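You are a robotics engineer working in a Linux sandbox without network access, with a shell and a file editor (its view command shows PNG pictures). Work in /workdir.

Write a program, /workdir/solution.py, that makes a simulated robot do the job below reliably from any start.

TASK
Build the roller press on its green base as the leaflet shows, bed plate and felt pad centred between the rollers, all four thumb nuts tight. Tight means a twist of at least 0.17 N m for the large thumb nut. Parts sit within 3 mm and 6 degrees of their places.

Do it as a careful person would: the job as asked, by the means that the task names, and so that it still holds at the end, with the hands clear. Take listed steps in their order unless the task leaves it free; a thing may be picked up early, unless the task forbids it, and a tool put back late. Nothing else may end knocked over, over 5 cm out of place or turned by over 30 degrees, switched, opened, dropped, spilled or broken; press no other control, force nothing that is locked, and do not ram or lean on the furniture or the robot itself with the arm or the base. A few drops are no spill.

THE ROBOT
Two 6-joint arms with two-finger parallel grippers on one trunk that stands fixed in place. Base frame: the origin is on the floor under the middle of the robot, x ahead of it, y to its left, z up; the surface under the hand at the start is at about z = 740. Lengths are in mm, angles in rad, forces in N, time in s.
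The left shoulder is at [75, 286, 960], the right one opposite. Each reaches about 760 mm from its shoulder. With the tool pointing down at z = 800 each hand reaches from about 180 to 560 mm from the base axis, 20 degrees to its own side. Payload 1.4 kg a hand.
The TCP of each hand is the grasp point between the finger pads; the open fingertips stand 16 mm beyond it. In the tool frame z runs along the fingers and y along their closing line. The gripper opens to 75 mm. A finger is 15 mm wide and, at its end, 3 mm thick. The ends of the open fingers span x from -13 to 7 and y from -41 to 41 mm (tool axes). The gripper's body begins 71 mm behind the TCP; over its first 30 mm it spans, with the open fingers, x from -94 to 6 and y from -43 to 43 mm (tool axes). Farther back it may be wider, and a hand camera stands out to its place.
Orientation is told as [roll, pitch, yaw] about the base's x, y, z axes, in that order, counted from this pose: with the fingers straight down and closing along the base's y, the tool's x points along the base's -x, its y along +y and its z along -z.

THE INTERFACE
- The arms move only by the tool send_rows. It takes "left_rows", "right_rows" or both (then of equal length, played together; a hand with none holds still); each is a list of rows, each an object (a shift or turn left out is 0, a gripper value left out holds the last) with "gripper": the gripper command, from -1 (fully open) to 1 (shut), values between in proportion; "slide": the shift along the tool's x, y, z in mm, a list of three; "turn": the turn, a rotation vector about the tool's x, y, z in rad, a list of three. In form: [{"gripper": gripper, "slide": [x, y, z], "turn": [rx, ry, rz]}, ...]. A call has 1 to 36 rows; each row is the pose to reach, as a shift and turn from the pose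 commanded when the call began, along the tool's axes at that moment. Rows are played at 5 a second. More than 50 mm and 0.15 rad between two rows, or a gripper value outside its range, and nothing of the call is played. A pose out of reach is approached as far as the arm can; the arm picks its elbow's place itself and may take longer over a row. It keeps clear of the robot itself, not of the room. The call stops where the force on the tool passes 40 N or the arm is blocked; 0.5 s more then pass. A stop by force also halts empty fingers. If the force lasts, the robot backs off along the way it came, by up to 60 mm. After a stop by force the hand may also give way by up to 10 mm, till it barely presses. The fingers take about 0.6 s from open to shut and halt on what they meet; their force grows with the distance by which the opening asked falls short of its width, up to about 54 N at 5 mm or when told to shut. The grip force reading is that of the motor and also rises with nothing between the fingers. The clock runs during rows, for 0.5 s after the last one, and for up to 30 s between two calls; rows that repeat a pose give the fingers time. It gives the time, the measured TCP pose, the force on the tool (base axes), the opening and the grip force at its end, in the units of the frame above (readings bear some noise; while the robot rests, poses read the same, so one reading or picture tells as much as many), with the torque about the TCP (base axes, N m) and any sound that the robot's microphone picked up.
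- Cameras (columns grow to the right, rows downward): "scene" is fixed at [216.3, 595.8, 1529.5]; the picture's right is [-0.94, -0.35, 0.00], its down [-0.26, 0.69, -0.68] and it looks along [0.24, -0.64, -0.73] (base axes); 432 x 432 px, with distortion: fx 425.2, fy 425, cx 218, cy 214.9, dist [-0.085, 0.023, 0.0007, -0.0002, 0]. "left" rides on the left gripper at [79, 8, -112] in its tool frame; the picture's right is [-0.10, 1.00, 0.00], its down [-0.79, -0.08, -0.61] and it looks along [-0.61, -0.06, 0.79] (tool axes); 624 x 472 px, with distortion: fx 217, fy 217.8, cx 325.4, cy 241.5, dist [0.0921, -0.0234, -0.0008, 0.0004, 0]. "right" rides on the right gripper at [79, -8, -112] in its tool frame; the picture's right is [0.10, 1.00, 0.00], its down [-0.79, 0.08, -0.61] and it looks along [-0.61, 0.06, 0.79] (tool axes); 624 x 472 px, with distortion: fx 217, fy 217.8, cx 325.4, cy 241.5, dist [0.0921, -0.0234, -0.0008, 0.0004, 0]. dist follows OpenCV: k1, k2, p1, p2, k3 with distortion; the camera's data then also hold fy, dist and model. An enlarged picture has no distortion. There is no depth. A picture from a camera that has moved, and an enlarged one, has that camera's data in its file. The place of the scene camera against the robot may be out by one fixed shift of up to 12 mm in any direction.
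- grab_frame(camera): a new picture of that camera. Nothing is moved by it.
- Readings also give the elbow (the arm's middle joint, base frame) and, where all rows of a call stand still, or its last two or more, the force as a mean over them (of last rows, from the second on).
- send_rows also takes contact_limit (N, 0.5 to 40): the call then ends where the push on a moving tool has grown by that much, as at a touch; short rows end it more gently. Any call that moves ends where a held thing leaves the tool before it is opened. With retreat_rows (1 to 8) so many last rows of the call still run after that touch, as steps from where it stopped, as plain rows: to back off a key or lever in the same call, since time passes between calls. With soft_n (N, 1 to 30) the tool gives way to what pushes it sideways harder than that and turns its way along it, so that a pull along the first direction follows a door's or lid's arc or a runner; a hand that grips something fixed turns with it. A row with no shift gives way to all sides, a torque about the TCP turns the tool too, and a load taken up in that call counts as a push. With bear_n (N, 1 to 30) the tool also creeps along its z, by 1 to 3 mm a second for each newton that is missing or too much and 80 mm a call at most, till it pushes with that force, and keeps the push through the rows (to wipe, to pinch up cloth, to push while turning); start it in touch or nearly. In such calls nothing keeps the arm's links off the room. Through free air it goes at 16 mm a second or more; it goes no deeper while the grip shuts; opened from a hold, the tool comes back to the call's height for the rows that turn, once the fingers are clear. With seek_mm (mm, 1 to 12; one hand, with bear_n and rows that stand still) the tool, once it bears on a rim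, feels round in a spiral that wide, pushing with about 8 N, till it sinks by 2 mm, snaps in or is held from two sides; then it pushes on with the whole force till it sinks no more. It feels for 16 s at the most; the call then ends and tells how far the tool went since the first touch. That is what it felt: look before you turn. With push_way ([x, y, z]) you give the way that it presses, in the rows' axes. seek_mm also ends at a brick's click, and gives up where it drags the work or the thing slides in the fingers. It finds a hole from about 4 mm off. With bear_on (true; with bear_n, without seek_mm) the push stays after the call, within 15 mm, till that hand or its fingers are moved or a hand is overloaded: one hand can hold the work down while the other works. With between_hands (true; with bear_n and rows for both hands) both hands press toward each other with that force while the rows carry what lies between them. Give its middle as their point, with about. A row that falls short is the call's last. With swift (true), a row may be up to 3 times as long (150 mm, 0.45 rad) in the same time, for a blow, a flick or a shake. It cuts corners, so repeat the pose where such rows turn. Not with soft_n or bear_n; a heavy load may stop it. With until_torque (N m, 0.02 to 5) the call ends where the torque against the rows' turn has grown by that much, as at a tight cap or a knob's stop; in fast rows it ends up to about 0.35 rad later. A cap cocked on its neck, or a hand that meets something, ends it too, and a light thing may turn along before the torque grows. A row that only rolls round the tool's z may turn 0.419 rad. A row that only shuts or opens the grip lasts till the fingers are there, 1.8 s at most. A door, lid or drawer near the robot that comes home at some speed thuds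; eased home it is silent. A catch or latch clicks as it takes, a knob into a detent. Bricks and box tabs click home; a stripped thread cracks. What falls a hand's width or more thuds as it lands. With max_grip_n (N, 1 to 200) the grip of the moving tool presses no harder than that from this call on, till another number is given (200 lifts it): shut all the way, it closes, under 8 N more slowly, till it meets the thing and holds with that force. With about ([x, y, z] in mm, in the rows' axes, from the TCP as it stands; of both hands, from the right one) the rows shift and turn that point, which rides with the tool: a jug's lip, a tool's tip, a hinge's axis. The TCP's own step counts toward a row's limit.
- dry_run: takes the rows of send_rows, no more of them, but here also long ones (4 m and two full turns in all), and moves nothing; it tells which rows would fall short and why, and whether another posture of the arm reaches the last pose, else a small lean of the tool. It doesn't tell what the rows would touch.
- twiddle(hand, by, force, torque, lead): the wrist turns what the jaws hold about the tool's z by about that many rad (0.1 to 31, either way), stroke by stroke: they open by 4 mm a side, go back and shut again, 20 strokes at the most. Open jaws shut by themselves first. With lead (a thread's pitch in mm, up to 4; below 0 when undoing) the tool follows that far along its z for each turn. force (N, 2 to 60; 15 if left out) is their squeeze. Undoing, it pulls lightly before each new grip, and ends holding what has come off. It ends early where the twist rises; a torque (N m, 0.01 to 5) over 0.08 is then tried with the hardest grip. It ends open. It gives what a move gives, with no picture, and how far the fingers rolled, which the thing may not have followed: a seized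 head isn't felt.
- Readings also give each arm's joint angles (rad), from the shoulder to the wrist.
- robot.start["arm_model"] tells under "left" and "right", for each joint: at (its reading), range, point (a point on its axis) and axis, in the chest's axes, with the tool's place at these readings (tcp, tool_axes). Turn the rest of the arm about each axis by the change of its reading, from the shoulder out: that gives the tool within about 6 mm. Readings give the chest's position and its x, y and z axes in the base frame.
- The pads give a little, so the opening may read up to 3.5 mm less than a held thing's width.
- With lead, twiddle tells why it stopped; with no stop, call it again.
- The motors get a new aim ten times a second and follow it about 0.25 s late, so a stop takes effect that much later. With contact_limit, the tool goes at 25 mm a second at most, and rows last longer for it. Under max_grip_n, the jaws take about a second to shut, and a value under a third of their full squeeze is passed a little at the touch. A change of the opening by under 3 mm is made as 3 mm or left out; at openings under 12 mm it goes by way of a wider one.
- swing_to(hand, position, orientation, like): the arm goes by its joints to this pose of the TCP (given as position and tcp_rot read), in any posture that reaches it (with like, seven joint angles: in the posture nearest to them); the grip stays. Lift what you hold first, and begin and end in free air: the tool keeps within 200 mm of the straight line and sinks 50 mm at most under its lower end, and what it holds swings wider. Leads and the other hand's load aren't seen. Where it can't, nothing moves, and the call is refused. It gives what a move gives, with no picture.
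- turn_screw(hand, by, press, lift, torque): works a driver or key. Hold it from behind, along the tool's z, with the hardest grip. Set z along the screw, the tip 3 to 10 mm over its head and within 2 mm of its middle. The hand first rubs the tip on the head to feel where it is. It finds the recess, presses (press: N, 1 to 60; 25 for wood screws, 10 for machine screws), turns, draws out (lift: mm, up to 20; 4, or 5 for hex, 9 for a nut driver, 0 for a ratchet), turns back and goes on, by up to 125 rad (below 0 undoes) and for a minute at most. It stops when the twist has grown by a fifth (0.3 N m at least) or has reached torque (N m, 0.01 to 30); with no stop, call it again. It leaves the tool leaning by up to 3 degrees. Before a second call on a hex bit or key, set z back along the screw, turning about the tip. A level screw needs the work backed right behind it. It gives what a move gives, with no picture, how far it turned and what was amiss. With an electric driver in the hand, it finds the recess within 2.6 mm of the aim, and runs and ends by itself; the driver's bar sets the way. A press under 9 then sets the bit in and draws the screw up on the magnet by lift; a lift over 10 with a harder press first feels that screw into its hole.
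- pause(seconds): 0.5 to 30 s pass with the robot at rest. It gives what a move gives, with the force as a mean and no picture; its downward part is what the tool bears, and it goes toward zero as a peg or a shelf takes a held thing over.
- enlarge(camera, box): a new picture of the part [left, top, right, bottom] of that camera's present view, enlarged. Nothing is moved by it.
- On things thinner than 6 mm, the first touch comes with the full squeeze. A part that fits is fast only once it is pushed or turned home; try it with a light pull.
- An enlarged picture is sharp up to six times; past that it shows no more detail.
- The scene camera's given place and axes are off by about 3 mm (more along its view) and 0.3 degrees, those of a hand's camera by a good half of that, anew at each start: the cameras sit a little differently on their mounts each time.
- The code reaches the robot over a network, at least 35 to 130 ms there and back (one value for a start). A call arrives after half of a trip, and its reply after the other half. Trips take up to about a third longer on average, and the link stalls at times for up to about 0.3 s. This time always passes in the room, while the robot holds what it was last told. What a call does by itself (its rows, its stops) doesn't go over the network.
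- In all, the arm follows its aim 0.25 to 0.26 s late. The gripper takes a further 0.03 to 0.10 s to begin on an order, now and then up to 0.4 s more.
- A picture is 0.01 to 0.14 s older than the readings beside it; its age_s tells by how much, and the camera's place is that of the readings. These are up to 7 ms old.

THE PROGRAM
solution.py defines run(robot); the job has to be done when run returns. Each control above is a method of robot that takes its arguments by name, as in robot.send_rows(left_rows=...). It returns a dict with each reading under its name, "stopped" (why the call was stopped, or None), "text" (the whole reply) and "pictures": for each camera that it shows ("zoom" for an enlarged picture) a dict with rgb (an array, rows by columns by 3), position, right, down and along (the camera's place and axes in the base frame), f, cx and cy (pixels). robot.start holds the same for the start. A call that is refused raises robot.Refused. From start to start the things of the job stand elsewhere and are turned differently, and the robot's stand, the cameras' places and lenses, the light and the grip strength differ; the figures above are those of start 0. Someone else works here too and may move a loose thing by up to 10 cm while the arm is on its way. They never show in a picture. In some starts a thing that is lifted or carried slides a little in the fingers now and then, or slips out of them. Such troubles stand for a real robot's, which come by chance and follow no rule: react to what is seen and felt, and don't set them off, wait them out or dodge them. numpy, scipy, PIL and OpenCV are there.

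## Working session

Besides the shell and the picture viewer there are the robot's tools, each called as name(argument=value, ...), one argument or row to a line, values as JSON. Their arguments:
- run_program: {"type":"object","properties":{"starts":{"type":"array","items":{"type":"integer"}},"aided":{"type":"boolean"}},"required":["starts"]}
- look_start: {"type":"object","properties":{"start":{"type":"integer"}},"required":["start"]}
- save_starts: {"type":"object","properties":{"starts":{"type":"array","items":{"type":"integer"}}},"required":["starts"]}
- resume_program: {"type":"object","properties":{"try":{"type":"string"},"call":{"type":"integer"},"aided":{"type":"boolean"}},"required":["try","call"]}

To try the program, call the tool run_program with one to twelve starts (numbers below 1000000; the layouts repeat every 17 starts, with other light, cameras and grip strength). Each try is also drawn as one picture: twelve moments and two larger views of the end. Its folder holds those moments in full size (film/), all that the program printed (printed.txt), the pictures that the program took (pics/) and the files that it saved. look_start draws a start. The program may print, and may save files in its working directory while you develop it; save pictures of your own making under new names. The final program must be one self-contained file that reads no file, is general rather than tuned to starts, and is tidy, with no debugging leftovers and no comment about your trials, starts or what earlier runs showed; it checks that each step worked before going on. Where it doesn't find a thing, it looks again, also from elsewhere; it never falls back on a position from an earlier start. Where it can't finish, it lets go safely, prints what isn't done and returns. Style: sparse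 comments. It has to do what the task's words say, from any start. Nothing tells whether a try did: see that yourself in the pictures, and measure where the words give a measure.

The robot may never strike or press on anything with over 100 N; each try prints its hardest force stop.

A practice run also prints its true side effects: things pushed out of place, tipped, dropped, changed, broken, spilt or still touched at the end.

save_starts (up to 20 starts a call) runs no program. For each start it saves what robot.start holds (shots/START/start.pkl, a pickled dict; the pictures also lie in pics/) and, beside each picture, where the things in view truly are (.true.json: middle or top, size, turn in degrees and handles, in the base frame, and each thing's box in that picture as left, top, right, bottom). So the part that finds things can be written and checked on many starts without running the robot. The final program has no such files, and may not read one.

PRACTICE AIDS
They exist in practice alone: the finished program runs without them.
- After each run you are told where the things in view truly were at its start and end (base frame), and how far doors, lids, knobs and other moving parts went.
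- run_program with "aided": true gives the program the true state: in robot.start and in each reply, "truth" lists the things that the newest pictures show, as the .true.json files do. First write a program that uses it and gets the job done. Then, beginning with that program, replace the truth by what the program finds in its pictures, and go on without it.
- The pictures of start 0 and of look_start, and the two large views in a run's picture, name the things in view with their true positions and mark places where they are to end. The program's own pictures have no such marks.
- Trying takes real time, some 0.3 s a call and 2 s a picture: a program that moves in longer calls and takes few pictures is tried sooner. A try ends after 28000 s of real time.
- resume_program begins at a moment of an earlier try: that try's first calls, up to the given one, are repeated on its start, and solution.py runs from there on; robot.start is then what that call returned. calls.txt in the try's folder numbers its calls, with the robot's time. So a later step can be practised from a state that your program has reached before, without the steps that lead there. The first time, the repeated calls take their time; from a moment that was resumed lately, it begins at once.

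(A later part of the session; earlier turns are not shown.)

```bash
cd /workdir; cat src/e_*.py
```

```text
# ---------------------------------------------------------------- the arms

# Faults of an arm: joint offsets, sag, play, the camera's seat and the foot's seat.
FAULTS = np.array([[0] * 6, [0, .6e-3, .8e-3, 5e-3, 11e-3, 0], [-3e-3, -1.2e-3, -.5e-3, -.5e-3, -1.5e-3, -1.1e-3],
                   [0] * 6, [0, 0, 0, 0, -.013, 0]])
FAULT_DOUBT = np.array([[.06] * 6, [1e-5, 1e-3, 1e-3, 3e-3, 5e-3, 1e-5], [1e-3] * 6,
                        [2, 2, 2, .005, .005, .005], [3, 3, 10, .008, .008, .002]])


LAG, BIAS = np.array([5, 20, 15, 12, 13.5, 10]) / 1000, np.array([0, 0, -2, -2, 0, 0]) / 1000
STICKING, RUN_UP = np.array([[2.2, 3.5, 4.5, 2.5, 2.2, 2], [6, 0, 0, 8, 9, 9]]) / 1000
STIFFNESS = np.array([80, 80, 80, 11, 11, 10.])
SHELF = Shape().box([-200, -435, 765], [168, 435, 868])
CAMERA_POINTS = np.vstack([np.linspace((20, 0, -124), (98, y, z), 4) for y in (-12, 12) for z in (-108, -134)])


def picture_pose(picture):
    u, _, v = np.linalg.svd(np.array([picture[k] for k in ('right', 'down', 'along')]).T)
    return frame(u @ v, picture['position'])


def enlarged(robot, camera, pose, points=None, margin=8, most=6):
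    """A picture that holds these points."""
    lens = robot.start['pictures'][camera]
    size = np.array(lens['rgb'].shape[1::-1])
    middle, half = size / 2, size / 2
    if points is not None:
        C = carry(inv(pose), points)
        xy = C[:, :2] / np.maximum(C[:, 2:], 10)
        r2 = np.minimum((xy * xy).sum(1, keepdims=True), 3)
        bent = xy * (1 + lens['dist'][0] * r2 + lens['dist'][1] * r2 * r2)
        uv = np.clip(bent * lens['f'] + [lens['cx'], lens['cy']], 0, size)
        half = size / 2 * np.clip(((np.ptp(uv, axis=0) + 2 * margin) / size).max(), 1 / most, 1)
        middle = np.clip((uv.min(0) + uv.max(0)) / 2, half, size - half)
    return robot.enlarge(camera=camera, box=np.r_[middle - half, middle + half].round().astype(int).tolist())['pictures']['zoom']


def scene_view(robot, points=None):
    picture = enlarged(robot, 'scene', picture_pose(robot.start['pictures']['scene']), points)
    return View(picture, picture_pose(picture))


class Arm:
    def __init__(self, robot, name):
        self.robot, self.name, self.side = robot, name, 1 if name == 'left' else -1
        points = np.array(robot.start['arm_model'][name]['point']) + robot.start['chest position']
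        self.foot = shift(points[0, X], points[0, Y], points[1, Z])
        self.faults, self.way, self.aim = FAULTS.copy(), np.zeros(6), None
        self.load, self.unsure, self.held, self.pinch, self.wood = 0., True, None, 0., None
        self.other = None
        self.lag, self.bias, self.q = LAG, BIAS, np.zeros(6)
        self.note(robot.start)
        self.mount = inv(self.read_pose()) @ picture_pose(robot.start['pictures'][name])
        self.aim = self.q

    def get(self, key):
        return self.reply[f'{self.name}_{key}']

    def read_pose(self):
        return frame(Rotation.from_euler('xyz', self.get('tcp_rot')).as_matrix(), self.get('position')) @ DOWN

    def note(self, reply):
        self.reply, self.before = reply, self.q
        self.q, self.width = joints(inv(self.foot) @ self.read_pose()), self.get('gripper_width')
        if self.aim is not None:
            self.way = np.tanh((self.aim - self.q) / 0.003)

    def tool(self, q=None, way=None, faults=None):
        """Where the tool truly is at these readings."""
        q, way = (self.q, self.way) if q is None else (q, 0 if way is None else way)
        f = self.faults if faults is None else faults
        true = q + f[..., 0, :] + f[..., 1, :] * own_weight(q) + f[..., 2, :] * way
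        return self.foot @ to_pose(f[..., 4, :]) @ chain(true)[6]

    def camera(self, q=None, way=None, faults=None):
        f = self.faults if faults is None else faults
        return self.tool(q, way, f) @ to_pose(f[..., 3, :]) @ self.mount

    def solve(self, T, sag=True):
        """The readings at which the tool truly has this pose."""
        q = joints(inv(self.foot @ to_pose(self.faults[4])) @ T)
        stretched = q[..., 2] < 0.26
        q = q - self.faults[0] - (self.faults[1] * own_weight(q) if sag else 0)
        q[..., 2] = np.where(stretched, 0, q[..., 2])
        return q

    def parked(self):
        return self.solve(shift(270, 440 * self.side, 1010) @ turn(Z, 0.5 * self.side) @ turn(Y, -0.3) @ DOWN)

    def room(self, q, width):
        """How far these postures stay from the robot's own shelf and upper arm."""
        F = chain(q)
        P = carry(F[6], np.vstack([hand_points(width)[32:], CAMERA_POINTS]))
        upper = carry(inv(F[1]), P)
        upper[..., Z] -= np.clip(upper[..., Z], -70, 264)
        return np.minimum(SHELF.distance(P + self.foot[:3, 3]), norm(upper, axis=-1) - 45).min(-1)

    def allows(self, q, margin=0.05, width=75):
        ok = slack(q) > margin
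        ok[ok] = self.room(q[ok], width) > 100 * margin
        return ok

    def play(self, aims, grip=None, **options):
        return perform({self: aims}, grip, **options)

    def swing(self, q):
        """Goes to a posture by an absolute command, which makes the commanded pose known again."""
        T = self.foot @ chain(q)[6]
        with suppress(self.robot.Refused):
            reply = self.robot.swing_to(hand=self.name, position=T[:3, 3].tolist(), like=list(self.get('joint angles')),
                                        orientation=Rotation.from_matrix((T @ DOWN)[:3, :3]).as_euler('xyz').tolist())
            self.aim, self.unsure = q, bool(reply['stopped'])
            self.note(reply)
        note('  swing', self.name, self.unsure, (self.q - q) * 1000)

    def droop(self, q):
        """What the aims must have beyond the readings to carry the load."""
        F, at = chain(q), self.held.pose[:3, 3] if self.held else np.zeros(3)
        return self.bias + 9.81e-3 * self.load * jacobian(F, carry(F[6], at))[..., Z, :] / STIFFNESS

    def glide(self, path, step=38, hold=2, **options):
        """Follows a path of readings, starting and ending gently; the aims lead by the joints' friction."""
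        path = np.vstack([self.q, path])
        path = path[:1 + max(1, np.argmin(np.r_[slack(path[1:]) > 0, False]))].clip(LOW, HIGH)
        fine = np.vstack([np.linspace(a, b, 9)[:-1] for a, b in zip(path, path[1:])] + [path[-1]])
        T = chain(fine)[6]
        d = to_vector(inv(T[:-1]) @ T[1:])
        run = np.r_[0, np.cumsum(np.maximum(norm(d[:, :3], axis=1), norm(d[:, 3:], axis=1) * 290) / step + 1e-9)]
        n = int(np.ceil(run[-1] + 1.2))
        pace = np.minimum(1, np.minimum(0.5 + 0.5 * np.arange(n), 0.3 + 0.4 * np.arange(n)[::-1]))
        while pace.sum() < run[-1]:
            pace = np.insert(pace, n // 2, 1)
        at = np.cumsum(pace) / pace.sum() * run[-1]
        aims, last, way = [], self.q, np.zeros(6)
        for q in np.array([np.interp(at, run, c) for c in fine.T]).T:
            moves = np.abs(q - last) > 0.0015
            way, last = np.where(moves, np.sign(q - last), way), np.where(moves, q, last)
            aims.append(q + self.lag * way + self.droop(q))
        return self.play(aims + [aims[-1]] * hold, **options)

    def line(self, T, start=None, **options):
        start = self.tool() if start is None else start
        return self.glide(self.solve(between(start, T, np.linspace(0, 1, 5)[1:])), **options)

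    def ease(self):
        """Aims at which no joint is about to move."""
        return self.q + self.droop(self.q)

    def grip(self, opening, **options):
        """Eases the arm, then moves the fingers."""
        self.play([self.ease()] * 3, opening, grip_row=1, **options)

    def nudge(self, change):
        """Moves some joints by small angles and leaves the others at ease."""
        way = np.sign(change)
        back = way * (self.lag + RUN_UP) * (np.abs(change) < 0.7 * RUN_UP)
        stuck = (np.abs(self.q - self.before) < 0.003) * (back == 0)
        lag = np.clip(stuck * way * (self.aim - self.ease()) - 0.5 * np.abs(change), self.lag, 2 * LAG)
        return self.play([self.ease() - back] * 2 * bool(back.any()) + [self.ease() + change + way * lag] * 2)

    def learn(self):
        """Learns the friction and the load of the joints that have just moved freely, from where they came to rest."""
        strain, moved = self.aim - self.ease(), self.q - self.before
        way = np.sign(moved) * (np.abs(moved) > 0.004) * (moved * strain > -0.4 * np.abs(moved) * LAG)
        excess = np.clip(way * strain - np.abs(way) * self.lag, -0.012, 0.012)
        self.bias, self.lag = self.bias + 0.45 * way * excess, np.clip(self.lag + 0.15 * excess, 0.6 * LAG, 1.6 * LAG)

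    def align(self, goal, point, slop, yaw=0., tries=9):
        """Brings the tool to a pose in small steps. slop: what may remain at a point of the tool, in axes turned by yaw."""
        subsets = np.array(list(itertools.product((0, 1), repeat=6)))
        weights = np.kron(np.eye(2), turn(Z, -yaw)[:3, :3]) / np.array(slop)[:, None]
        for k in range(tries + 1):
            self.learn()
            T = self.tool()
            miss = weights @ np.r_[carry(goal, point) - carry(T, point), to_vector(goal @ inv(T))[3:]]
            note('      align', (miss * slop * [1, 1, 1, 1000, 1000, 1000]).round(1), '%.1f' % norm(miss), ((self.aim - self.ease()) * 1000).round(), (self.bias * 1000).round())
            if norm(miss) < 1.4 + 0.12 * k or k == tries:
                return norm(miss)
            J = weights @ jacobian(chain(self.q + self.faults[0]), carry(inv(self.foot) @ T, point))
            A = J * subsets[:, None]
            steps = (np.linalg.pinv(A, 1e-6) @ miss) * subsets
            steps = np.where(np.abs(steps) < 0.0015, 0, steps)
            left = ((miss - steps @ J.T) ** 2).sum(1) + (steps != 0) @ ((J * STICKING) ** 2).sum(0)
            left[~steps.any(1)] = NEVER
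            note('         step', (steps[left.argmin()] * 1000).round(1))
            self.nudge(steps[left.argmin()])

    def route(self, goal, bench, width=None):
        """A path of readings to the goal that keeps the hand and what it holds well clear."""
        ends, width = np.array([self.q, goal]), max(self.width, width or 0)

        def gaps(T):
            gap = bench.clearance(T, width)
            if self.held:
                P = carry(T @ self.held.pose, self.held.kind.cloud[::4, :3])
                gap = np.min([gap, (P[..., Z] - bench.ground(P)).min(1)]
                             + [t.kind.shape.distance(carry(inv(t.pose), P)).min(1) for t in bench.things
                                if norm(P[:, 0] - t.pose[:3, 3], axis=1).min() < t.kind.radius + 2 * self.held.kind.radius + 30], 0)
            return gap

        least = gaps(self.tool(ends)) - 2
        for k in range(120):
            lift = RNG.uniform(0, min(0.7, 0.06 * k), (2, 1))
            vias = ends + lift * ([0, -0.8, -0.2, 0.5, 0, 0] + RNG.normal(0, 0.35, (2, 6)))
            vias = np.clip(vias + RNG.uniform(0, 0.4, (2, 1)) * (ends[::-1] - ends), LOW + 0.06, HIGH - 0.06)
            path = np.vstack([ends[0], vias, ends[1]])
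            q = np.vstack([np.linspace(a, b, int(np.abs(b - a).max() / 0.05) + 2) for a, b in zip(path, path[1:])])
            T = self.tool(q)
            away = norm(T[:, None, :3, 3] - T[[0, -1], :3, 3], axis=2)
            if self.allows(q[1:], 0.01, width).all() and (gaps(T) >= np.minimum(26, (least + 0.25 * away).min(1))).all():
                return path[1:]
        raise Trouble(f'no free way for the {self.name} arm')

    def look(self, points=None, margin=8, detail=9.):
        """A view that holds these points, with no more than so many pixels to the millimetre."""
        lens, pose = self.robot.start['pictures'][self.name], self.camera()
        most = 1 if points is None else np.clip(detail * norm(points.mean(0) - pose[:3, 3]) / lens['f'], 1, 6)
        picture = enlarged(self.robot, self.name, pose, points, margin, most)
        self.q = joints(inv(self.foot) @ picture_pose(picture) @ inv(self.mount))
        return View(picture, self.camera(), [(hand_shape(self.width), self.tool(), 1.5)], self.wood)

    def vantages(self, points, bench, distance):
        """Postures in which the camera has a free sight of some points, the nearest and steepest first."""
        n, middle = 6000, points.mean(0)
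        spot = turn(Y, RNG.uniform(-.35, .35, n)) @ turn(X, RNG.uniform(.4, .6, n))
        lean = RNG.uniform(0, 0.7, n)
        eye = (shift(*middle) @ turn(Z, RNG.uniform(-PI, PI, n)) @ turn(Y, lean) @ shift(0, 0, distance * RNG.uniform(.9, 1.1, n))
               @ turn(X, PI) @ turn(Z, RNG.uniform(-PI, PI, n)))
        T = eye @ inv(spot) @ inv(self.mount)
        q = self.solve(T)
        good = np.flatnonzero(self.allows(q, 0.15) & (T[:, Z, Z] < -0.4) & (q[:, 2] > 0.9))
        good = good[np.argsort(2 * lean[good] + np.abs(q[good] - self.q).max(1))][:150]
        good = good[bench.clearance(T[good], 75) > 28]
        hidden = hand_shape(75).hides(self.mount[:3, 3], carry(inv(T[good]), points).reshape(-1, 3), 4)
        C = carry(inv(T[good] @ self.mount), points)
        hidden = hidden.reshape(-1, len(points)) | (np.abs(C[..., :2]) > [1.15, 0.95] * C[..., 2:]).any(-1)
        for thing in bench.things:
            if 0 < thing.kind.shape.distance(carry(inv(thing.pose), middle)) < 90:
                own = carry(inv(thing.pose), points)
                for row, place in zip(hidden, carry(inv(thing.pose), eye[good, :3, 3])):
                    row |= thing.kind.shape.hides(place, own)
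        return q[good[np.argsort(hidden.sum(1), kind='stable')]]


def perform(aims, grip=None, grip_row=0, **options):
    """Sends the arms' joint aims as rows. Gives the reason if they were not all played."""
    path = np.array([np.vstack([arm.aim, q]) for arm, q in aims.items()])
    T = chain(path)[6]
    d = to_vector(inv(T[:, :-1]) @ T[:, 1:])
    size = np.maximum(norm(d[..., :3], axis=2) / 47, norm(d[..., 3:], axis=2) / 0.142).max(0)
    parts = (size / (3 if options.get('swift') else 1) + 1).astype(int)
    aims = {arm: np.vstack([np.linspace(a, b, n + 1)[1:] for a, b, n in zip(q, q[1:], parts)])
            for arm, q in zip(aims, path)}
    for i in range(0, parts.sum(), 36):
        for arm, q in aims.items():
            rows = [{'slide': v[:3].tolist(), 'turn': v[3:].tolist()}
                    for v in to_vector(inv(chain(arm.aim)[6]) @ chain(q[i:i + 36])[6])]
            if grip is not None and i == 0:
                rows[parts[:grip_row].sum()]['gripper'] = float(np.clip(1 - grip / 37.5, -1, 1))
            options[arm.name + '_rows'] = rows
        reply = arm.robot.send_rows(**options)
        short = any('out of reach' in key for key in reply)
        if 'sound' in reply['text'] or 'hear' in reply['text']: note('  SOUND', [l for l in reply['text'].splitlines() if 'sound' in l or 'hear' in l])
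        reason = reply['stopped'] or short and 'a pose was out of reach'
        for arm, q in aims.items():
            arm.aim = q[i + len(rows) - 1]
            arm.note(reply)
            if reason:
                note('  STOPPED', reason[:70], arm.q, [l[-150:] for l in reply['text'].splitlines() if 'reach' in l])
                arm.other.note(reply)
                for one in (arm, arm.other):
                    one.aim, one.unsure = one.q, True
            if arm.held and (arm.width < arm.pinch - 4 or 'left the tool' in str(reason)):
                arm.pinch = 0.
                raise Trouble(f'the {arm.held.kind.name} slipped out of the fingers')
        if reason:
            return reason


def calibrate(arms, base, sights):
    """Fits the arms' faults and the base's place to the sights of the base. Gives the base's pose."""
    def misses(z):
        place = base @ shift(10 * z[:, 0], 10 * z[:, 1], 0) @ turn(Z, 0.05 * z[:, 2])
        out = [z]
        for k, arm in enumerate(arms):
            mine = [s[1:] for s in sights if s[0] is arm]
            if mine:
                q, way, seen, weight = (np.array(c) for c in zip(*mine))
                faults = FAULTS + FAULT_DOUBT * z[:, None, 3 + 30 * k:33 + 30 * k].reshape(-1, 1, 5, 6)
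                e = to_vector(inv(arm.camera(q, way, faults) @ seen) @ place[:, None])
                out.append((weight @ e[..., None]).reshape(len(z), -1))
        return np.hstack(out), place[0]

    z = np.concatenate([np.zeros(3)] + [((arm.faults - FAULTS) / FAULT_DOUBT).ravel() for arm in arms])
    for k in range(7):
        r, place = misses(np.vstack([z, z + 1e-4 * np.eye(len(z))]))
        J, trust = (r[1:] - r[0]).T / 1e-4, np.ones(r.shape[1])
        if k > 2:
            trust[len(z):] = np.repeat(1 / (1 + (r[0, len(z):].reshape(-1, 6) ** 2).sum(1) / 40), 6)
        z = z - np.linalg.solve(J.T @ (J * trust[:, None]), J.T @ (trust * r[0]))
    for k, arm in enumerate(arms):
        arm.faults = FAULTS + FAULT_DOUBT * z[3 + 30 * k:33 + 30 * k].reshape(5, 6)
    return place, norm(r[0, len(z):].reshape(-1, 6), axis=1)


def sight(arm, view, fit):
    spread = inv(fit.info + 1e-4 * np.eye(6)) + np.diag(np.square([.25, .25, .25, .0012, .0012, .0012]))
    return arm, arm.q, arm.way, inv(view.pose) @ fit.pose, np.linalg.cholesky(inv(spread)).T


def calibration_poses(arm, base, count):
    """Postures that show the base and tell most about the arm's faults, in the order of a short tour."""
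    rng, n = np.random.default_rng(0), 12000
    spot = turn(Y, rng.uniform(-.35, .35, n)) @ turn(X, rng.uniform(.5, .62, n))
    eye = (turn(Z, rng.uniform(-PI, PI, n)) @ turn(Y, rng.uniform(.15, .95, n)) @ shift(0, 0, rng.uniform(230, 340, n))
           @ turn(X, PI) @ turn(Z, rng.uniform(-PI, PI, n)))
    T = shift(*carry(base, [0, 0, 50])) @ eye @ inv(spot) @ inv(arm.mount)
    q, corners = arm.solve(T), carry(T, HAND_CORNERS)
    q = q[arm.allows(q, 0.15) & (corners[..., Z].min(1) > BOARD + 170) & (corners[..., X].min(1) > 170)
          & (arm.side * corners[..., Y].min(1) > -130) & (T[:, 2, 2] < -0.5) & (q[:, 2] > 1.15)][:300]
    nudged = FAULTS + FAULT_DOUBT * np.vstack([np.zeros(30), 1e-3 * np.eye(30)]).reshape(-1, 1, 5, 6)
    C = arm.camera(q, 0, nudged)
    J = np.moveaxis(to_vector(inv(base) @ C[1:] @ inv(C[0]) @ base) / 1e-3 / [.4, .4, .4, .002, .002, .002], 0, -1)
    info, tour = np.eye(30), [arm.q]
    for _ in range(count):
        gain = np.linalg.slogdet(np.eye(6) + J @ inv(info) @ np.swapaxes(J, 1, 2))[1]
        best = (gain - 0.6 * np.abs(q - tour[-1]).max(1)).argmax()
        info = info + J[best].T @ J[best]
        tour.append(q[best])
        q, J = np.delete(q, best, 0), np.delete(J, best, 0)
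    return tour[1:]


BASE_CORNERS = np.array([(x, y, 0) for x in (-105, 105) for y in (-58, 58)] + [(x, y, STUD_TOP) for x, y in STUDS])
```

```bash
cd /workdir; cat src/g_*.py
```

```text
# ---------------------------------------------------------------- finding things

LIKELY, SURE = 0.4, 0.6


def grid(z, step):
    """Points all over the part of the table that the arms can reach."""
    x, y = np.meshgrid(np.arange(170, 760, step), np.arange(-560, 700, step), indexing='ij')
    return np.stack([x, y, np.full(x.shape, z)], -1).astype(float)


def box_corners(middle, half):
    return np.asarray(middle) + np.array(list(itertools.product((1, -1), repeat=3))) * half


def spot_base(look):
    """Finds the base by its green; look gives a view that holds some points."""
    P = grid(BOARD + 20, 5)
    rgb = look(None).colours(P) + 8
    green = np.log(rgb[..., 1] / rgb[..., 0])
    green = np.nan_to_num(np.clip(green - np.nanpercentile(green, 75) - 0.15, 0, 0.3))
    middle = P.reshape(-1, 3)[cv2.GaussianBlur(green, (0, 0), 9).argmax()]
    view = look(box_corners(middle + [0, 0, 30], [150, 150, 60]))
    poses = shift(middle[X], middle[Y], BOARD) @ turn(Z, np.arange(30) * PI / 30)
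    fits = [Fit([view], BASE.shape, T, [30, 30, 15, .05, .05, .2]) for T in search(view, BASE.shape, poses, 50, keep=5)]
    fit = max(fits, key=lambda f: f.score, default=None)
    if fit and fit.score > 0.5:
        show(view, BASE, fit, (), 'spot')
        return shift(*fit.pose[:2, 3], BOARD) @ turn(Z, heading(fit.pose))


def wood_colour(views, base):
    ring = carry(base, [(x, y, 0) for x in range(-130, 131, 6) for y in range(-82, 83, 6) if abs(x) > 115 or abs(y) > 68])
    return np.nanmedian(np.hstack([v.colours(ring[None], [(BASE.shape, base, 2)]) for v in views])[0], 0)


def wood_votes(view, base):
    """For each point of the table: how much this view says that the board is there, and how much it says at all."""
    P = grid(BOARD, 3)
    wooden = likeness(view.tints(view.colours(P, [(BASE.shape, base, 3)])), np.array(WOOD))
    weight = np.isfinite(wooden) * ((view.eye[Z] - BOARD) * 300 / ((P - view.eye) ** 2).sum(-1)) ** 3
    return np.array([np.nan_to_num(wooden) * weight, weight])


def board_outline(votes):
    lead = cv2.resize(votes[0] / (votes[1] + 1e-9), None, fx=3, fy=3)
    mask = cv2.morphologyEx((cv2.GaussianBlur(lead, (0, 0), 3) > 0.45).astype(np.uint8), cv2.MORPH_OPEN, np.ones((25, 25)))
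    largest = max(cv2.findContours(mask, cv2.RETR_EXTERNAL, cv2.CHAIN_APPROX_SIMPLE)[0], key=cv2.contourArea)
    a, b, c, _ = cv2.boxPoints(cv2.minAreaRect(largest))[:, ::-1] + grid(0, 3)[0, 0, :2] - 1
    return shift(*(a + c) / 2, BOARD) @ turn(Z, np.arctan2(*(b - a)[::-1])), np.array([norm(b - a), norm(c - b)]) / 2


def blobs(view, bench):
    """Patches that are neither board nor table nor a known thing, as their points and tints."""
    P = grid(BOARD + 3, 3)
    tints = view.tints(view.colours(P, [(t.kind.shape, t.pose, 5) for t in bench.parts()]))
    inward, seen = bench.inward(P), np.isfinite(tints[..., 2])
    on, off = (norm(tints[..., :2] - back, axis=2) / width for back, width in (((0, 0), 0.12), ((-.19, -.26), 0.075)))
    light = np.clip(np.nan_to_num(tints[..., 2], nan=-0.2) * 50 + 200, 0, 255).astype(np.uint8)
    contrast = np.abs(light - cv2.medianBlur(light, 21).astype(float)) / 14
    odd = np.where(inward > 0, np.maximum(on, contrast * (inward > 8)), np.maximum(off, contrast * (inward < -8))) > 1
    odd &= seen & (inward > -70) & (norm(P[..., :2] - view.eye[:2], axis=2) < 0.8 * (view.eye[Z] - BOARD))
    odd &= bench.inward(P + [36, 0, 0]) > np.where(P[..., X] < bench.board[X, 3] - bench.half.min(), 0, -NEVER)
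    count, labels = cv2.connectedComponents((cv2.GaussianBlur(odd.astype(np.float32), (0, 0), 1.5) > 0.55).astype(np.uint8))
    found = sorted((labels == k for k in range(1, count)), key=lambda m: -m.sum())
    return [(P[m], tints[m]) for m in found if m.sum() >= 6]


def lying_ways(kind, spot, bench):
    """Poses in which a part may lie at a spot: flat, or leaning on the board's edge."""
    inward, flat, leaning = bench.inward(spot), [], []
    uphill = unit(np.array([bench.inward(spot + e) - bench.inward(spot - e) for e in AXES]))
    for rest in kind.rests:
        alike = np.sum((rest @ kind.twins)[:, Z, :3] @ rest[Z, :3] > 0.999)
        radius = norm(carry(rest, kind.corners)[:, :2], axis=1).max()
        count = int(2 * PI / alike * radius / 5.5) + 1
        turned = turn(Z, np.arange(count) * 2 * PI / alike / count) @ rest
        levels = [BOARD + 6 * (kind in PROPPED)] * int(inward > -25) + [TABLE] * int(inward < 25)
        flat += [shift(*spot[:2], z) @ T for z in levels for T in turned]
        for lean in (0.15, 0.3, 0.45) if abs(inward) < radius + 15 and rest[Z, 3] < 20 else ():
            for T in to_pose(np.r_[0, 0, 0, lean * np.cross(uphill, AXES[Z])]) @ turned:
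                P = carry(T, kind.corners)
                if 7 < np.ptp(P @ uphill) * np.sin(lean) < 26:
                    leaning.append(shift(*spot[:2], TABLE - P[:, Z].min()) @ T)
    return flat, leaning


def support(view, shape, T, others):
    """How well edges on all sides bear out a pose, from 0 to 1, and the edges found less those missed."""
    _, uv, n, w = view.edges(shape, T, others)
    if len(uv) < 12:
        return np.zeros(2)
    offset, clear = view.match(uv, n, 1.2)
    hit = np.minimum(1, 2 * clear) * (np.abs(offset) < 1.2)
    r = np.linalg.svd(uv - uv.mean(0), full_matrices=False)[0] * np.sqrt(len(uv))
    J = np.c_[n, n[:, :1] * r, n[:, 1:] * r]
    found, possible = (J.T @ (J * k[:, None]) / w.sum() + 0.01 * np.eye(6) for k in (w * hit, w))
    weakest = np.linalg.eigvals(np.linalg.solve(possible, found)).real.min()
    return np.array([0.7 * w @ hit / w.sum() + 0.3 * weakest, w @ (hit - 0.4)])


def judge(view, kind, T, others):
    """The support of a pose, lessened where the colour is wrong."""
    tints = view.tints(view.colours(carry(T, kind.core)[None], others)[0])
    seen = np.isfinite(tints[:, 0])
    if seen.mean() < 0.6:
        return np.zeros(2)
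    return support(view, kind.shape, T, others) * min(1, likeness(tints[seen], kind.colour).mean() / 0.35)


def best_fit(view, shape, starts, doubt, others):
    """The best supported of the fits from several poses; the first of these is the one expected."""
    fits = [Fit([view], shape, T, doubt, others, (5, 3, 2, 1.5, 1.2), starts[0]) for T in starts]
    return max(fits, key=lambda f: support(view, shape, f.pose, others)[0]) if len(fits) > 1 else fits[0]


def settle(view, thing, others, reach=0.):
    """Fits a thing that lies flat, or one that leans, from a rough pose."""
    kind, T, up = thing.kind, thing.pose, np.abs(thing.pose[Z, :3])
    height = 8 if kind in PROPPED and T[Z, 3] > BOARD + kind.half[Z] + 1 else 1 if thing.flat else 6
    doubt = np.r_[20 - (20 - height) * up, 0.015 + 0.2 * np.maximum(up, 0.7 * (not thing.flat))]
    starts = [T]
    if reach:
        starts += search(view, kind.shape, spun(T, np.linspace(-6, 6, 9) / max(kind.radius, 30)), reach, others, 2)
        spread = np.r_[np.minimum(doubt[:3] / 2, 1.4 * reach), 5 * doubt[3:] * reach / max(kind.radius, 30)]
        starts += scatter(view, kind.shape, T, spread, others, 4)
    return best_fit(view, kind.shape, starts, doubt, others)


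def grounded(view, bench, thing):
    """The pose of a leaning or sunken thing, slid along the line of sight till it stands on the ground."""
    P = carry(thing.pose, thing.kind.cloud[:, :3]) - thing.kind.cloud[:, 3:] * AXES[Z]
    foot, sight = P[P[:, Z].argmin()], view.eye - thing.pose[:3, 3]
    aloft = foot[Z] - (BOARD if bench.inward(foot) > 8 else TABLE)
    slide = aloft < 1.5 if thing.kind in PROPPED else not thing.flat and aloft < 5
    return shift(*-aloft * slide * sight / sight[Z]) @ thing.pose


def recognise(view, kind, spot, reach, bench, others):
    """The best fit of a part near a spot: its rating, the weight of its edges and the thing."""
    view = view.coarser(kind.detail * norm(spot - view.eye) / view.f)
    suits, found = likeness(view.tints(cv2.blur(view.rgb.astype(np.float32), (3, 3))), kind.colour), []
    for flat, poses in zip((True, False), lying_ways(kind, spot, bench)):
        fits = [settle(view, Thing(kind, T, flat), others) for T in search(view, kind.shape, poses, reach, others, 6, kind.core, suits)]
        for fit in sorted(fits, key=lambda f: -f.score)[:2]:
            T = settle(view, Thing(kind, fit.pose, flat), others, 4).pose
            sides = [(*judge(view, kind, U, others), U) for U in [T, T @ turn(X, PI)][:1 + (kind in (BLACK, BRASS))]]
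            rating, weight, T = max(sides, key=lambda s: s[1] + 2 * s[2][Z, Z])
            aloft, ends = -bench.sunk(kind, T), carry(T, 0.9 * kind.corners)
            propped = flat and kind in PROPPED
            unlikely = not flat or abs(T[Z, X]) > 0.9 and kind is not SPACER or abs(T[Z, Z]) < 0.5 and kind is NUT
            rating -= 0.05 * (unlikely + max(-3 - aloft, aloft - 3 - 10 * propped, 0))
            if not (view.inside(view.project(ends)) & view.free(ends)).all():
                rating = min(rating, LIKELY + 0.01)
            found.append((rating, weight / kind.detail, Thing(kind, grounded(view, bench, Thing(kind, T, flat)), flat)))
    return max(found, key=lambda f: f[0], default=(0., 0., None))


def scan(wide, look, bench, wanted, hints, blind=None):
    """Adds to the bench the wanted parts that a view shows, and to the hints those that are in doubt.
    look gives a close view of some points; blind is a place to try even if nothing stands out there."""
    tried, earlier = [], list(hints)
    while wanted:
        kinds = [k for k in KINDS if k in wanted]
        spots = [(P.mean(0), 2 * norm(P - P.mean(0), axis=1).max() + 8, tints) for P, tints in blobs(wide, bench)]
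        spots = [(p, size, [k for k in kinds if k.half.max() < size < 4 * k.half.max() + 100
                            and likeness(tints, k.colour).sum() * 9 > 0.1 * np.sort(2 * k.half)[::2].prod()])
                 for p, size, tints in spots] + [(blind, 300, kinds)] * (blind is not None)
        for spot, size, kinds in spots:
            if kinds and all(norm(spot - p) > 8 for p in tried):
                tried.append(spot)
                spot = spot + (wide.eye - spot) * 12 / (wide.eye - spot)[Z]
                reaches = [np.clip(size / 2 - k.half.max(), 8, 45) + 14 for k in kinds]
                view = look(box_corners(spot, [max(k.radius + r for k, r in zip(kinds, reaches))] * 2 + [10]))
                found = [recognise(view, k, spot, r, bench, blockers(view, bench.parts())) for k, r in zip(kinds, reaches)]
                rating, _, thing = max(found, key=lambda f: (f[0] > LIKELY) * f[1] + f[0])
                note('    blob', spot[:2].round(), round(size), [k.name[:7] for k in kinds], '%.2f' % rating, thing and thing.kind.name)
                if rating > LIKELY + 0.02:
                    rating += 0.1 * sum(t.kind is thing.kind and norm((t.pose - thing.pose)[:3, 3]) < 5 for _, t in earlier)
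                if rating >= SURE:
                    thing.rating = rating
                    bench.add(thing)
                    wanted.remove(thing.kind)
                    break
                if rating > LIKELY:
                    hints.append((rating, thing))
        else:
            break


def blockers(view, things):
    return [(t.kind.shape, t.pose, 0.5) for t in things
            if view.inside(view.project(t.pose[:3, 3]), -1.5 * t.kind.radius * view.f / norm(t.pose[:3, 3] - view.eye))]
```

```bash
cd /workdir; sed -n 1,340p src/h_*.py
```

```text
# ---------------------------------------------------------------- the work

# How far above its seat a part meets its guides, if these are not the studs, and how finely it is set down.
ENTRY = {DRIVE: 21, PLAIN: 13, PLATE: 6, FELT: 0}
BED = np.array([(x, y, 63) for x in (-110, -95, -60, 60, 95, 110) for y in (-22, 0, 22)])
SLOP = {DRIVE: (2, .7), PLAIN: (2, .7), PLATE: (.5, 1), FELT: (.5, .5)}


class Builder:
    def __init__(self, robot):
        self.robot, self.arms = robot, [Arm(robot, name) for name in ('left', 'right')]
        self.arms[0].other, self.arms[1].other = self.arms[::-1]
        self.base = Thing(BASE, shift(500, 50, BOARD) @ turn(Z, PI / 2))
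        self.bench = Bench([self.base], self.base.pose, np.array([900., 900]))
        self.built, self.missing, self.last_seen = {}, [kind for kind, _ in STEPS], []
        self.turned, self.tight, self.base_lost = {}, set(), False

    # Moving

    def travel(self, arm, goal, grip=None, **options):
        for other in self.arms:
            if other is not arm and np.abs(other.q - other.parked()).max() > 0.15:
                self.drive(other, other.parked(), hold=0)
        self.drive(arm, goal, grip, **options)

    def drive(self, arm, goal, grip=None, **options):
        if slack(goal) < -0.08:
            raise Trouble(f'the {arm.name} arm does not reach there')
        if arm.unsure:
            arm.swing(arm.ease())
        arm.bias, goal = BIAS, goal.clip(LOW + 0.04, HIGH - 0.04)
        reason = arm.glide(arm.route(goal, self.bench, grip), grip=grip, **options)
        if reason:
            raise Trouble(f'the {arm.name} arm did not get there: {reason}')
        if options.get('hold') != 0 and (np.abs(arm.aim - arm.ease()) > 2 * LAG + 0.012).any():
            note('  DESYNC', (arm.aim - arm.ease()) * 1000)
            arm.swing(arm.ease())
            arm.glide([goal])

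    def look_at(self, points, distance):
        """Brings a camera over these points; gives its arm, if either can."""
        for arm in sorted(self.arms, key=lambda a: a.side * (30 - points[:, Y].mean())):
            for q in arm.vantages(points, self.bench, distance)[:1]:
                self.travel(arm, q, 75)
                return arm

    # Looking

    def find_base(self):
        pose = spot_base(lambda points: scene_view(self.robot, points))
        for x, y in itertools.product((480, 380), (50, 200, -100)):
            if pose is None:
                arm = self.look_at(np.array([[x, y, BOARD]]), 380)
                pose = arm and spot_base(arm.look)
        if pose is None:
            raise Trouble('the base is nowhere to be seen')
        self.move_base(pose @ turn(Z, PI * (pose[:2, X] @ self.base.pose[:2, X] < 0)))
        self.base_lost = False

    def move_base(self, pose):
        self.base.pose = shift(*pose[:2, 3], BOARD) @ turn(Z, heading(pose))
        for part, seat in self.built.items():
            part.pose = self.base.pose @ seat

    def calibrate(self):
        """Learns the faults of the arms from sights of the base."""
        sights = []
        for arm in self.arms:
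            seen = 0
            for q in calibration_poses(arm, self.base.pose, 14):
                self.travel(arm, q, hold=3)
                view = arm.look(carry(self.base.pose, BASE_CORNERS), margin=40 if seen < 2 else 12)
                reach, roll, keep = ((0.22, 0.2, 6), (0.15, 0.2, 6), (0.15, 0.04, 3), (0.07, 0.04, 3))[min(seen, 3)]
                fit = max((Fit([view], BASE.shape, T) for T in sweep(view, BASE.shape, self.base.pose, reach * view.f, roll, keep=keep)),
                          key=lambda f: f.score, default=None)
                if fit and fit.score > 0.62:
                    sights.append(sight(arm, view, fit))
                    self.base.pose, misses = calibrate(self.arms, self.base.pose, sights)
                    seen += 1
                note('    calib', arm.name, fit and fit.score)
                if seen == 9:
                    break
            if seen < 6:
                raise Trouble(f'the {arm.name} camera does not make out the base')
        note(' misses', misses.max(), self.base.pose[:3, 3], heading(self.base.pose))

    def lookouts(self):
        offsets = [(60, 100), (-130, 100), (-130, 320), (40, 320)]
        return [self.base.pose[:3, 3] + [x, side * y, 0] for side in (-1, 1) for x, y in offsets]

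    def survey(self):
        """Finds the board and all loose parts afresh."""
        self.bench.things = [t for t in self.bench.things if t not in self.loose()]
        self.missing, self.bench.clutter = [kind for kind, _ in STEPS[len(self.built):]], 90
        views, places = {arm: [] for arm in self.arms}, self.lookouts()
        for place in places:
            arm = self.look_at(place[None], 370)
            if arm:
                views[arm].append(arm.look())
        votes = 0
        for arm, mine in views.items():
            arm.wood = wood_colour(mine, self.base.pose)
            for view in mine:
                view.wood = arm.wood
                votes += wood_votes(view, self.base.pose)
        self.bench.board, self.bench.half = board_outline(votes)
        self.search(places[::-1])
        self.bench.clutter = 0

    def search(self, places, expected=False):
        """Looks for the missing parts: at these places, where there are hints, then all over the table."""
        bench, hints, visits = self.bench, [], []
        P = grid(BOARD, 90).reshape(-1, 3)
        rest = sorted(P[bench.inward(P) > -55], key=lambda p: norm(p - places[0]))
        rest = [(p[None], None) for p in self.lookouts()] + [(p[None], p) for p in rest]
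        places = [(p[None], p if expected else None) for p in places]
        while self.missing:
            open_hints = [(rating, t) for rating, t in hints if t.kind in self.missing
                          and sum(norm(t.pose[:3, 3] - p) < 25 for p in visits) < 2
                          and min(u.gap(t.kind, t.pose, 3) for u in bench.parts()) > -4]
            if places:
                points, blind = places.pop(0)
            elif open_hints:
                thing = max(open_hints, key=lambda h: h[0])[1]
                points, blind = carry(thing.pose, thing.kind.corners), thing.pose[:3, 3]
                visits.append(blind)
            elif rest:
                points, blind = rest.pop(0)
            else:
                return note(' NOT FOUND', [kind.name for kind in self.missing])
            note('  look', points.mean(0), blind is not None, [k.name[:7] for k in self.missing[:5]], len(self.missing))
            arm = self.look_at(points, 340 if blind is None else 290)
            if arm:
                scan(arm.look(), lambda points: arm.look(points, detail=2.2), bench, self.missing, hints, blind)

    def refit(self, arm, part):
        """Fits a part that should lie where it was last seen. Gives how far off it was."""
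        kind = part.kind
        view = arm.look(carry(part.pose, kind.corners * (1 + 12 / kind.half)), detail=1.3 * kind.detail)
        view = view.coarser(1.3 * kind.detail * norm(part.pose[:3, 3] - view.eye) / view.f)
        others = blockers(view, [t for t in self.bench.parts() if t is not part])
        fit = settle(view, part, others, 10)
        rating = judge(view, kind, fit.pose, others)[0]
        show(view, kind, fit, others, 'refit')
        note('   refit', fit.score, rating, (fit.pose - part.pose)[:3, 3], to_vector(inv(part.pose) @ fit.pose)[3:])
        if max(rating, fit.score - 0.2) < LIKELY:
            self.take_off(part)
            self.lose(part)
            raise Trouble(f'the {kind.name} is not where it was')
        before, part.pose = part.pose, grounded(view, self.bench, Thing(kind, fit.pose, part.flat))
        return norm((part.pose - before)[:3, 3])

    def inspect(self, arm, skew=0.):
        """Fits the held part where it sits in the fingers."""
        kind, T = arm.held.kind, arm.tool() @ arm.held.pose
        view = arm.look(carry(T, kind.corners * (1 + 8 / kind.half)), detail=1.5 * kind.detail)
        view = view.coarser(1.5 * kind.detail * norm(T[:3, 3] - view.eye) / view.f)
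        tool = arm.tool()
        T, pivot = tool @ arm.held.pose, tool @ shift(*PADS)
        doubt = np.array([0.3 + 5 * abs(skew), 0.5, 0.3, 0.012, 0.02, 0.012 + 0.2 * abs(skew)])
        fit = Fit([view], kind.shape, T, doubt, about=pivot)
        slid = pivot @ turn(Y, np.linspace(-0.3, 0.3, 13)) @ inv(pivot) @ T
        starts = search(view, kind.shape, [*slid, *spun(T, np.linspace(0, -skew, 5), pads(tool))], 7, keep=3)
        across = np.abs(arm.held.pose[Y, :3])
        for U in starts + scatter(view, kind.shape, T, np.r_[(1 - across) * min(kind.radius / 5, 14), 0.08 * across], keep=2):
            other = Fit([view], kind.shape, U, doubt * [6, 2, 6, 1, 4, 1], guess=T, about=pivot)
            fit = other if other.score > fit.score + 0.05 else fit
        show(view, kind, fit, (), 'held')
        note('   held', fit.score, *np.split(to_vector(inv(T) @ fit.pose), 2), arm.width)
        if fit.score > 0.45:
            arm.held.pose = inv(tool) @ fit.pose

    def sight_base(self, arm, part=None):
        """Where the base is, as this hand sees it from here, and that view."""
        B = self.base.pose
        view = arm.look(carry(B, np.vstack([BASE_CORNERS] + [BED] * (len(self.built) > 2))))
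        others = blockers(view, [t for t in self.bench.things if t is not self.base] + [part] * bool(part))
        for poses, reach, doubt in (([B], 7, [2, 2, 1.5, .005, .005, .008]),
                                    (spun(B, np.linspace(-.2, .2, 11)), 40, [30, 30, 1.5, .005, .005, .2])):
            fit = max((Fit([view], BASE.shape, T, doubt, others, guess=B)
                       for T in search(view, BASE.shape, poses, reach, others, 2) + [B]), key=lambda f: f.score)
            show(view, BASE, fit, others, 'base')
            note('   base', fit.score, *np.split(to_vector(inv(B) @ fit.pose), 2))
            if fit.score > 0.5:
                if norm(carry(fit.pose, BASE.corners) - carry(B, BASE.corners), axis=1).max() > 6:
                    self.move_base(fit.pose)
                return fit.pose, view
        self.base_lost = True
        raise Trouble('the base is not where it was')

    # Handling

    def take_off(self, part):
        """Takes a part off the bench's list; its stand stays."""
        self.bench.things.remove(part)
        kind, p = part.kind, part.pose[:3, 3]
        if kind in PROPPED and 1 < p[Z] - BOARD - kind.half[Z] < 14:
            stand = PROPPED[kind]
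            self.bench.things.append(Thing(stand, shift(*p[:2], BOARD + stand.half[Z]) @ turn(Z, heading(part.pose))))

    def lose(self, part):
        self.missing.append(part.kind)
        self.last_seen.append(np.r_[part.pose[:2, 3], BOARD])

    def pick(self, arm, part, grasp, width, opening, twist):
        kind, skew = part.kind, twist[Z]

        def tool():
            return twisted(part.pose @ grasp, twist, pads(part.pose @ grasp))

        self.travel(arm, arm.solve(lifted(tool(), HOVER)), opening)
        self.refit(arm, part)
        T, tip = tool(), np.array([0, 0, 12.])
        above = carry(part.pose, kind.cloud[:, :3])[:, Z].max() - carry(T, hand_points(opening))[:, Z].min() + 4
        across = np.clip((opening - width) / 8, 0.4, 1.5)
        arm.glide(arm.solve(lifted(T, np.array([HOVER - 10, above]))), step=20)
        arm.align(lifted(T, above), tip, [across, 1.5, 3, .03, .03, .02], heading(T, Y))
        arm.line(T, step=12)
        arm.align(T, tip, [2, 2, 1.2, .04, .04, .04], tries=3)
        arm.grip(0, max_grip_n=kind.squeeze)
        note('   gripped', arm.width, arm.get('gripper_force'), *np.split(to_vector(inv(T) @ arm.tool()), 2))
        self.take_off(part)
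        if not -4 < arm.width - width < 3 + 25 * norm(twist):
            arm.grip(opening)
            self.lose(part)
            raise Trouble(f'the fingers missed the {kind.name}')
        held = inv(grasp)
        held[[X, Z], 3] = (inv(arm.tool()) @ T @ held)[[X, Z], 3]
        arm.held, arm.load, arm.pinch = Thing(kind, held), kind.mass, min(arm.width, width)
        arm.line(raised(arm.tool(), HOVER), step=20)
        self.inspect(arm, skew)

    def release(self, arm, part, opening, height):
        part.pose, part.flat = arm.tool() @ arm.held.pose, True
        arm.held, arm.load = None, 0.
        self.bench.things.append(part)
        arm.grip(opening)
        T = arm.tool()
        arm.glide(arm.solve(raised(T, np.linspace(0, height, 6)[1:])), step=16)

    def set_down(self, arm, part, T, opening):
        """Lowers the tool to a pose at which the held part stands on the board, and lets go."""
        arm.line(T, step=12)
        arm.align(T, arm.held.pose[:3, 3], [5, 5, 1, .03, .03, .2], tries=3)
        level = T @ arm.held.pose
        self.release(arm, part, opening, HOVER)
        part.pose = shift(*(part.pose - level)[:2, 3], self.bench.sunk(part.kind, level)) @ level

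    def put(self, arm, part, stop, choice):
        """Sets the held part down on the board."""
        twin = part.kind.twins[stop.twins[choice]]
        place = stop.pose @ twin
        self.travel(arm, arm.solve(raised(place @ inv(arm.held.pose), HOVER)))
        self.inspect(arm)
        self.set_down(arm, part, place @ inv(arm.held.pose), stop.openings[choice])
        part.pose = part.pose @ inv(twin)

    def mount(self, arm, part, stop, choice, seat):
        """Brings the held part to its seat on the base."""
        kind, seat = part.kind, seat @ part.kind.twins[stop.twins[choice]]
        top = STUD_TOP + kind.half[Z] - seat[Z, 3]
        entry, bottom = max(ENTRY.get(kind, top), stop.drop), np.r_[0, 0, -kind.half[Z]] @ seat[:3, :3]
        slop = np.array([.45, .45, 2.5, .015, .015, 0.5 if kind in (SPACER, NUT) else .01])

        def tool(height):
            return raised(B @ seat, height) @ inv(arm.held.pose)

        def height():
            return carry(inv(B) @ arm.tool() @ arm.held.pose, bottom)[Z] + kind.half[Z] - seat[Z, 3]

        def off():
            return to_vector(inv(B @ seat) @ arm.tool() @ arm.held.pose)[:2]

        def enter(aside):
            dip = jacobian(chain(arm.q + arm.faults[0]), carry(inv(arm.foot) @ arm.tool(), point))[:3, 1]
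            sight = unit((carry(arm.tool(), point) - arm.camera()[:3, 3])[:2])
            over = shift(*(4 * dip[:2] / dip[Z] + aside * sight)) @ tool(entry + 4)
            miss = arm.align(over, point, slop)
            check(self, arm, part, 'aligned')
            goal = max(entry - 9, stop.drop)
            arm.nudge(np.array([0, (goal - height()) / dip[Z], 0, 0, 0, 0]))
            note('   entered', miss, height() - entry, off())
            if goal + 3 < height() > entry - 5:
                self.wiggle(arm, shift(*aside * sight) @ tool(height() - 7), point, kind not in (SPACER, NUT))
                note('   WIGGLED', height() - entry, off())
            while height() < goal + 6 and goal > stop.drop:
                goal = max(goal - (12 if height() > entry - 7 else 32), stop.drop)
                arm.line(tool(goal), step=14)
                if height() > goal + 6:
                    self.wiggle(arm, tool(max(goal - 2, height() - 12)), point, kind not in (SPACER, NUT))
                    arm.line(tool(goal), step=14)
                    note('   WIGGLED again', goal, height(), off())
            return height() < stop.drop + min(6, entry - stop.drop - 2)

        B = self.base.pose
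        self.travel(arm, arm.solve(tool(top + 22)))
        for aside in (0, 2, -2, 0, 4, -4):
            arm.line(tool(top + 6), step=12)
            self.inspect(arm)
            B, _ = self.sight_base(arm, Thing(kind, arm.tool() @ arm.held.pose))
            point = carry(arm.held.pose, bottom)
            if entry < top or norm(off()) > 6:
                arm.line(tool(top + 6), step=12)
                arm.align(tool(top + 6), point, 2.5 * slop, tries=2)
                arm.line(tool(entry + 4 * (entry > stop.drop)), step=12)
            if entry == stop.drop or enter(aside):
                break
        else:
            raise Trouble(f'the {kind.name} does not go to its seat')
        if kind in SLOP:
            arm.align(tool(max(stop.drop, 2)), point, np.r_[SLOP[kind], 1.5, .02, .02, .02], heading(B))
        note('   seated', height() - stop.drop, off(), ((arm.aim - arm.ease()) * 1000).round())
        self.release(arm, part, stop.openings[choice], top + 15 - stop.drop)
        part.pose = raised(self.base.pose @ seat, THREAD * (kind is NUT))
        check(self, arm, part, 'released')

    def wiggle(self, arm, T, point, twist):
        """Leads the held part round in a widening spiral about a pose that lies beyond what it rests on."""
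        t = np.linspace(0, 6 * PI, 37)[1:]
        r = np.minimum(1 + t / 4.5, 4)
        path = shift(r * np.cos(t), r * np.sin(t)) @ spun(T, 0.025 * twist * np.sin(2.4 * t), carry(T, point))
        arm.glide(arm.solve(path), step=3.2)

    def measure(self, arm, part, view, B):
        """The pose on the base of a part that sits near its seat, or None if the view doesn't tell."""
        kind, T = part.kind, B @ inv(self.base.pose) @ part.pose
        others = [(t.kind.shape, B @ inv(self.base.pose) @ t.pose, 0.3) for t in (self.base, *self.built) if t is not part]
        doubt = np.array([22, 8, .05, .001, .001, .1] if kind in SHEETS else [1.5, 1.5, 1.5, .03, .03, .03])
        starts = [T] + search(view, kind.shape, [T], 8, others, 1) + scatter(view, kind.shape, T, doubt, others, 8)
        fit = best_fit(view, kind.shape, starts, doubt, others)
        show(view, kind, fit, others, 'verify')
        note('   measure', fit.score, support(view, kind.shape, fit.pose, others)[0], fit.count, *np.split(to_vector(inv(T) @ fit.pose), 2))
        return inv(B) @ fit.pose if fit.score > 0.45 and fit.count > 15 else None

    def verify(self, arm, part, seat):
        """Makes sure that a part sits on the base."""
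        kind, meant, place = part.kind, inv(self.base.pose) @ part.pose, None
        for attempt in range(3):
            if attempt:
                arm = self.look_at(carry(part.pose, kind.corners), 240) or arm
```

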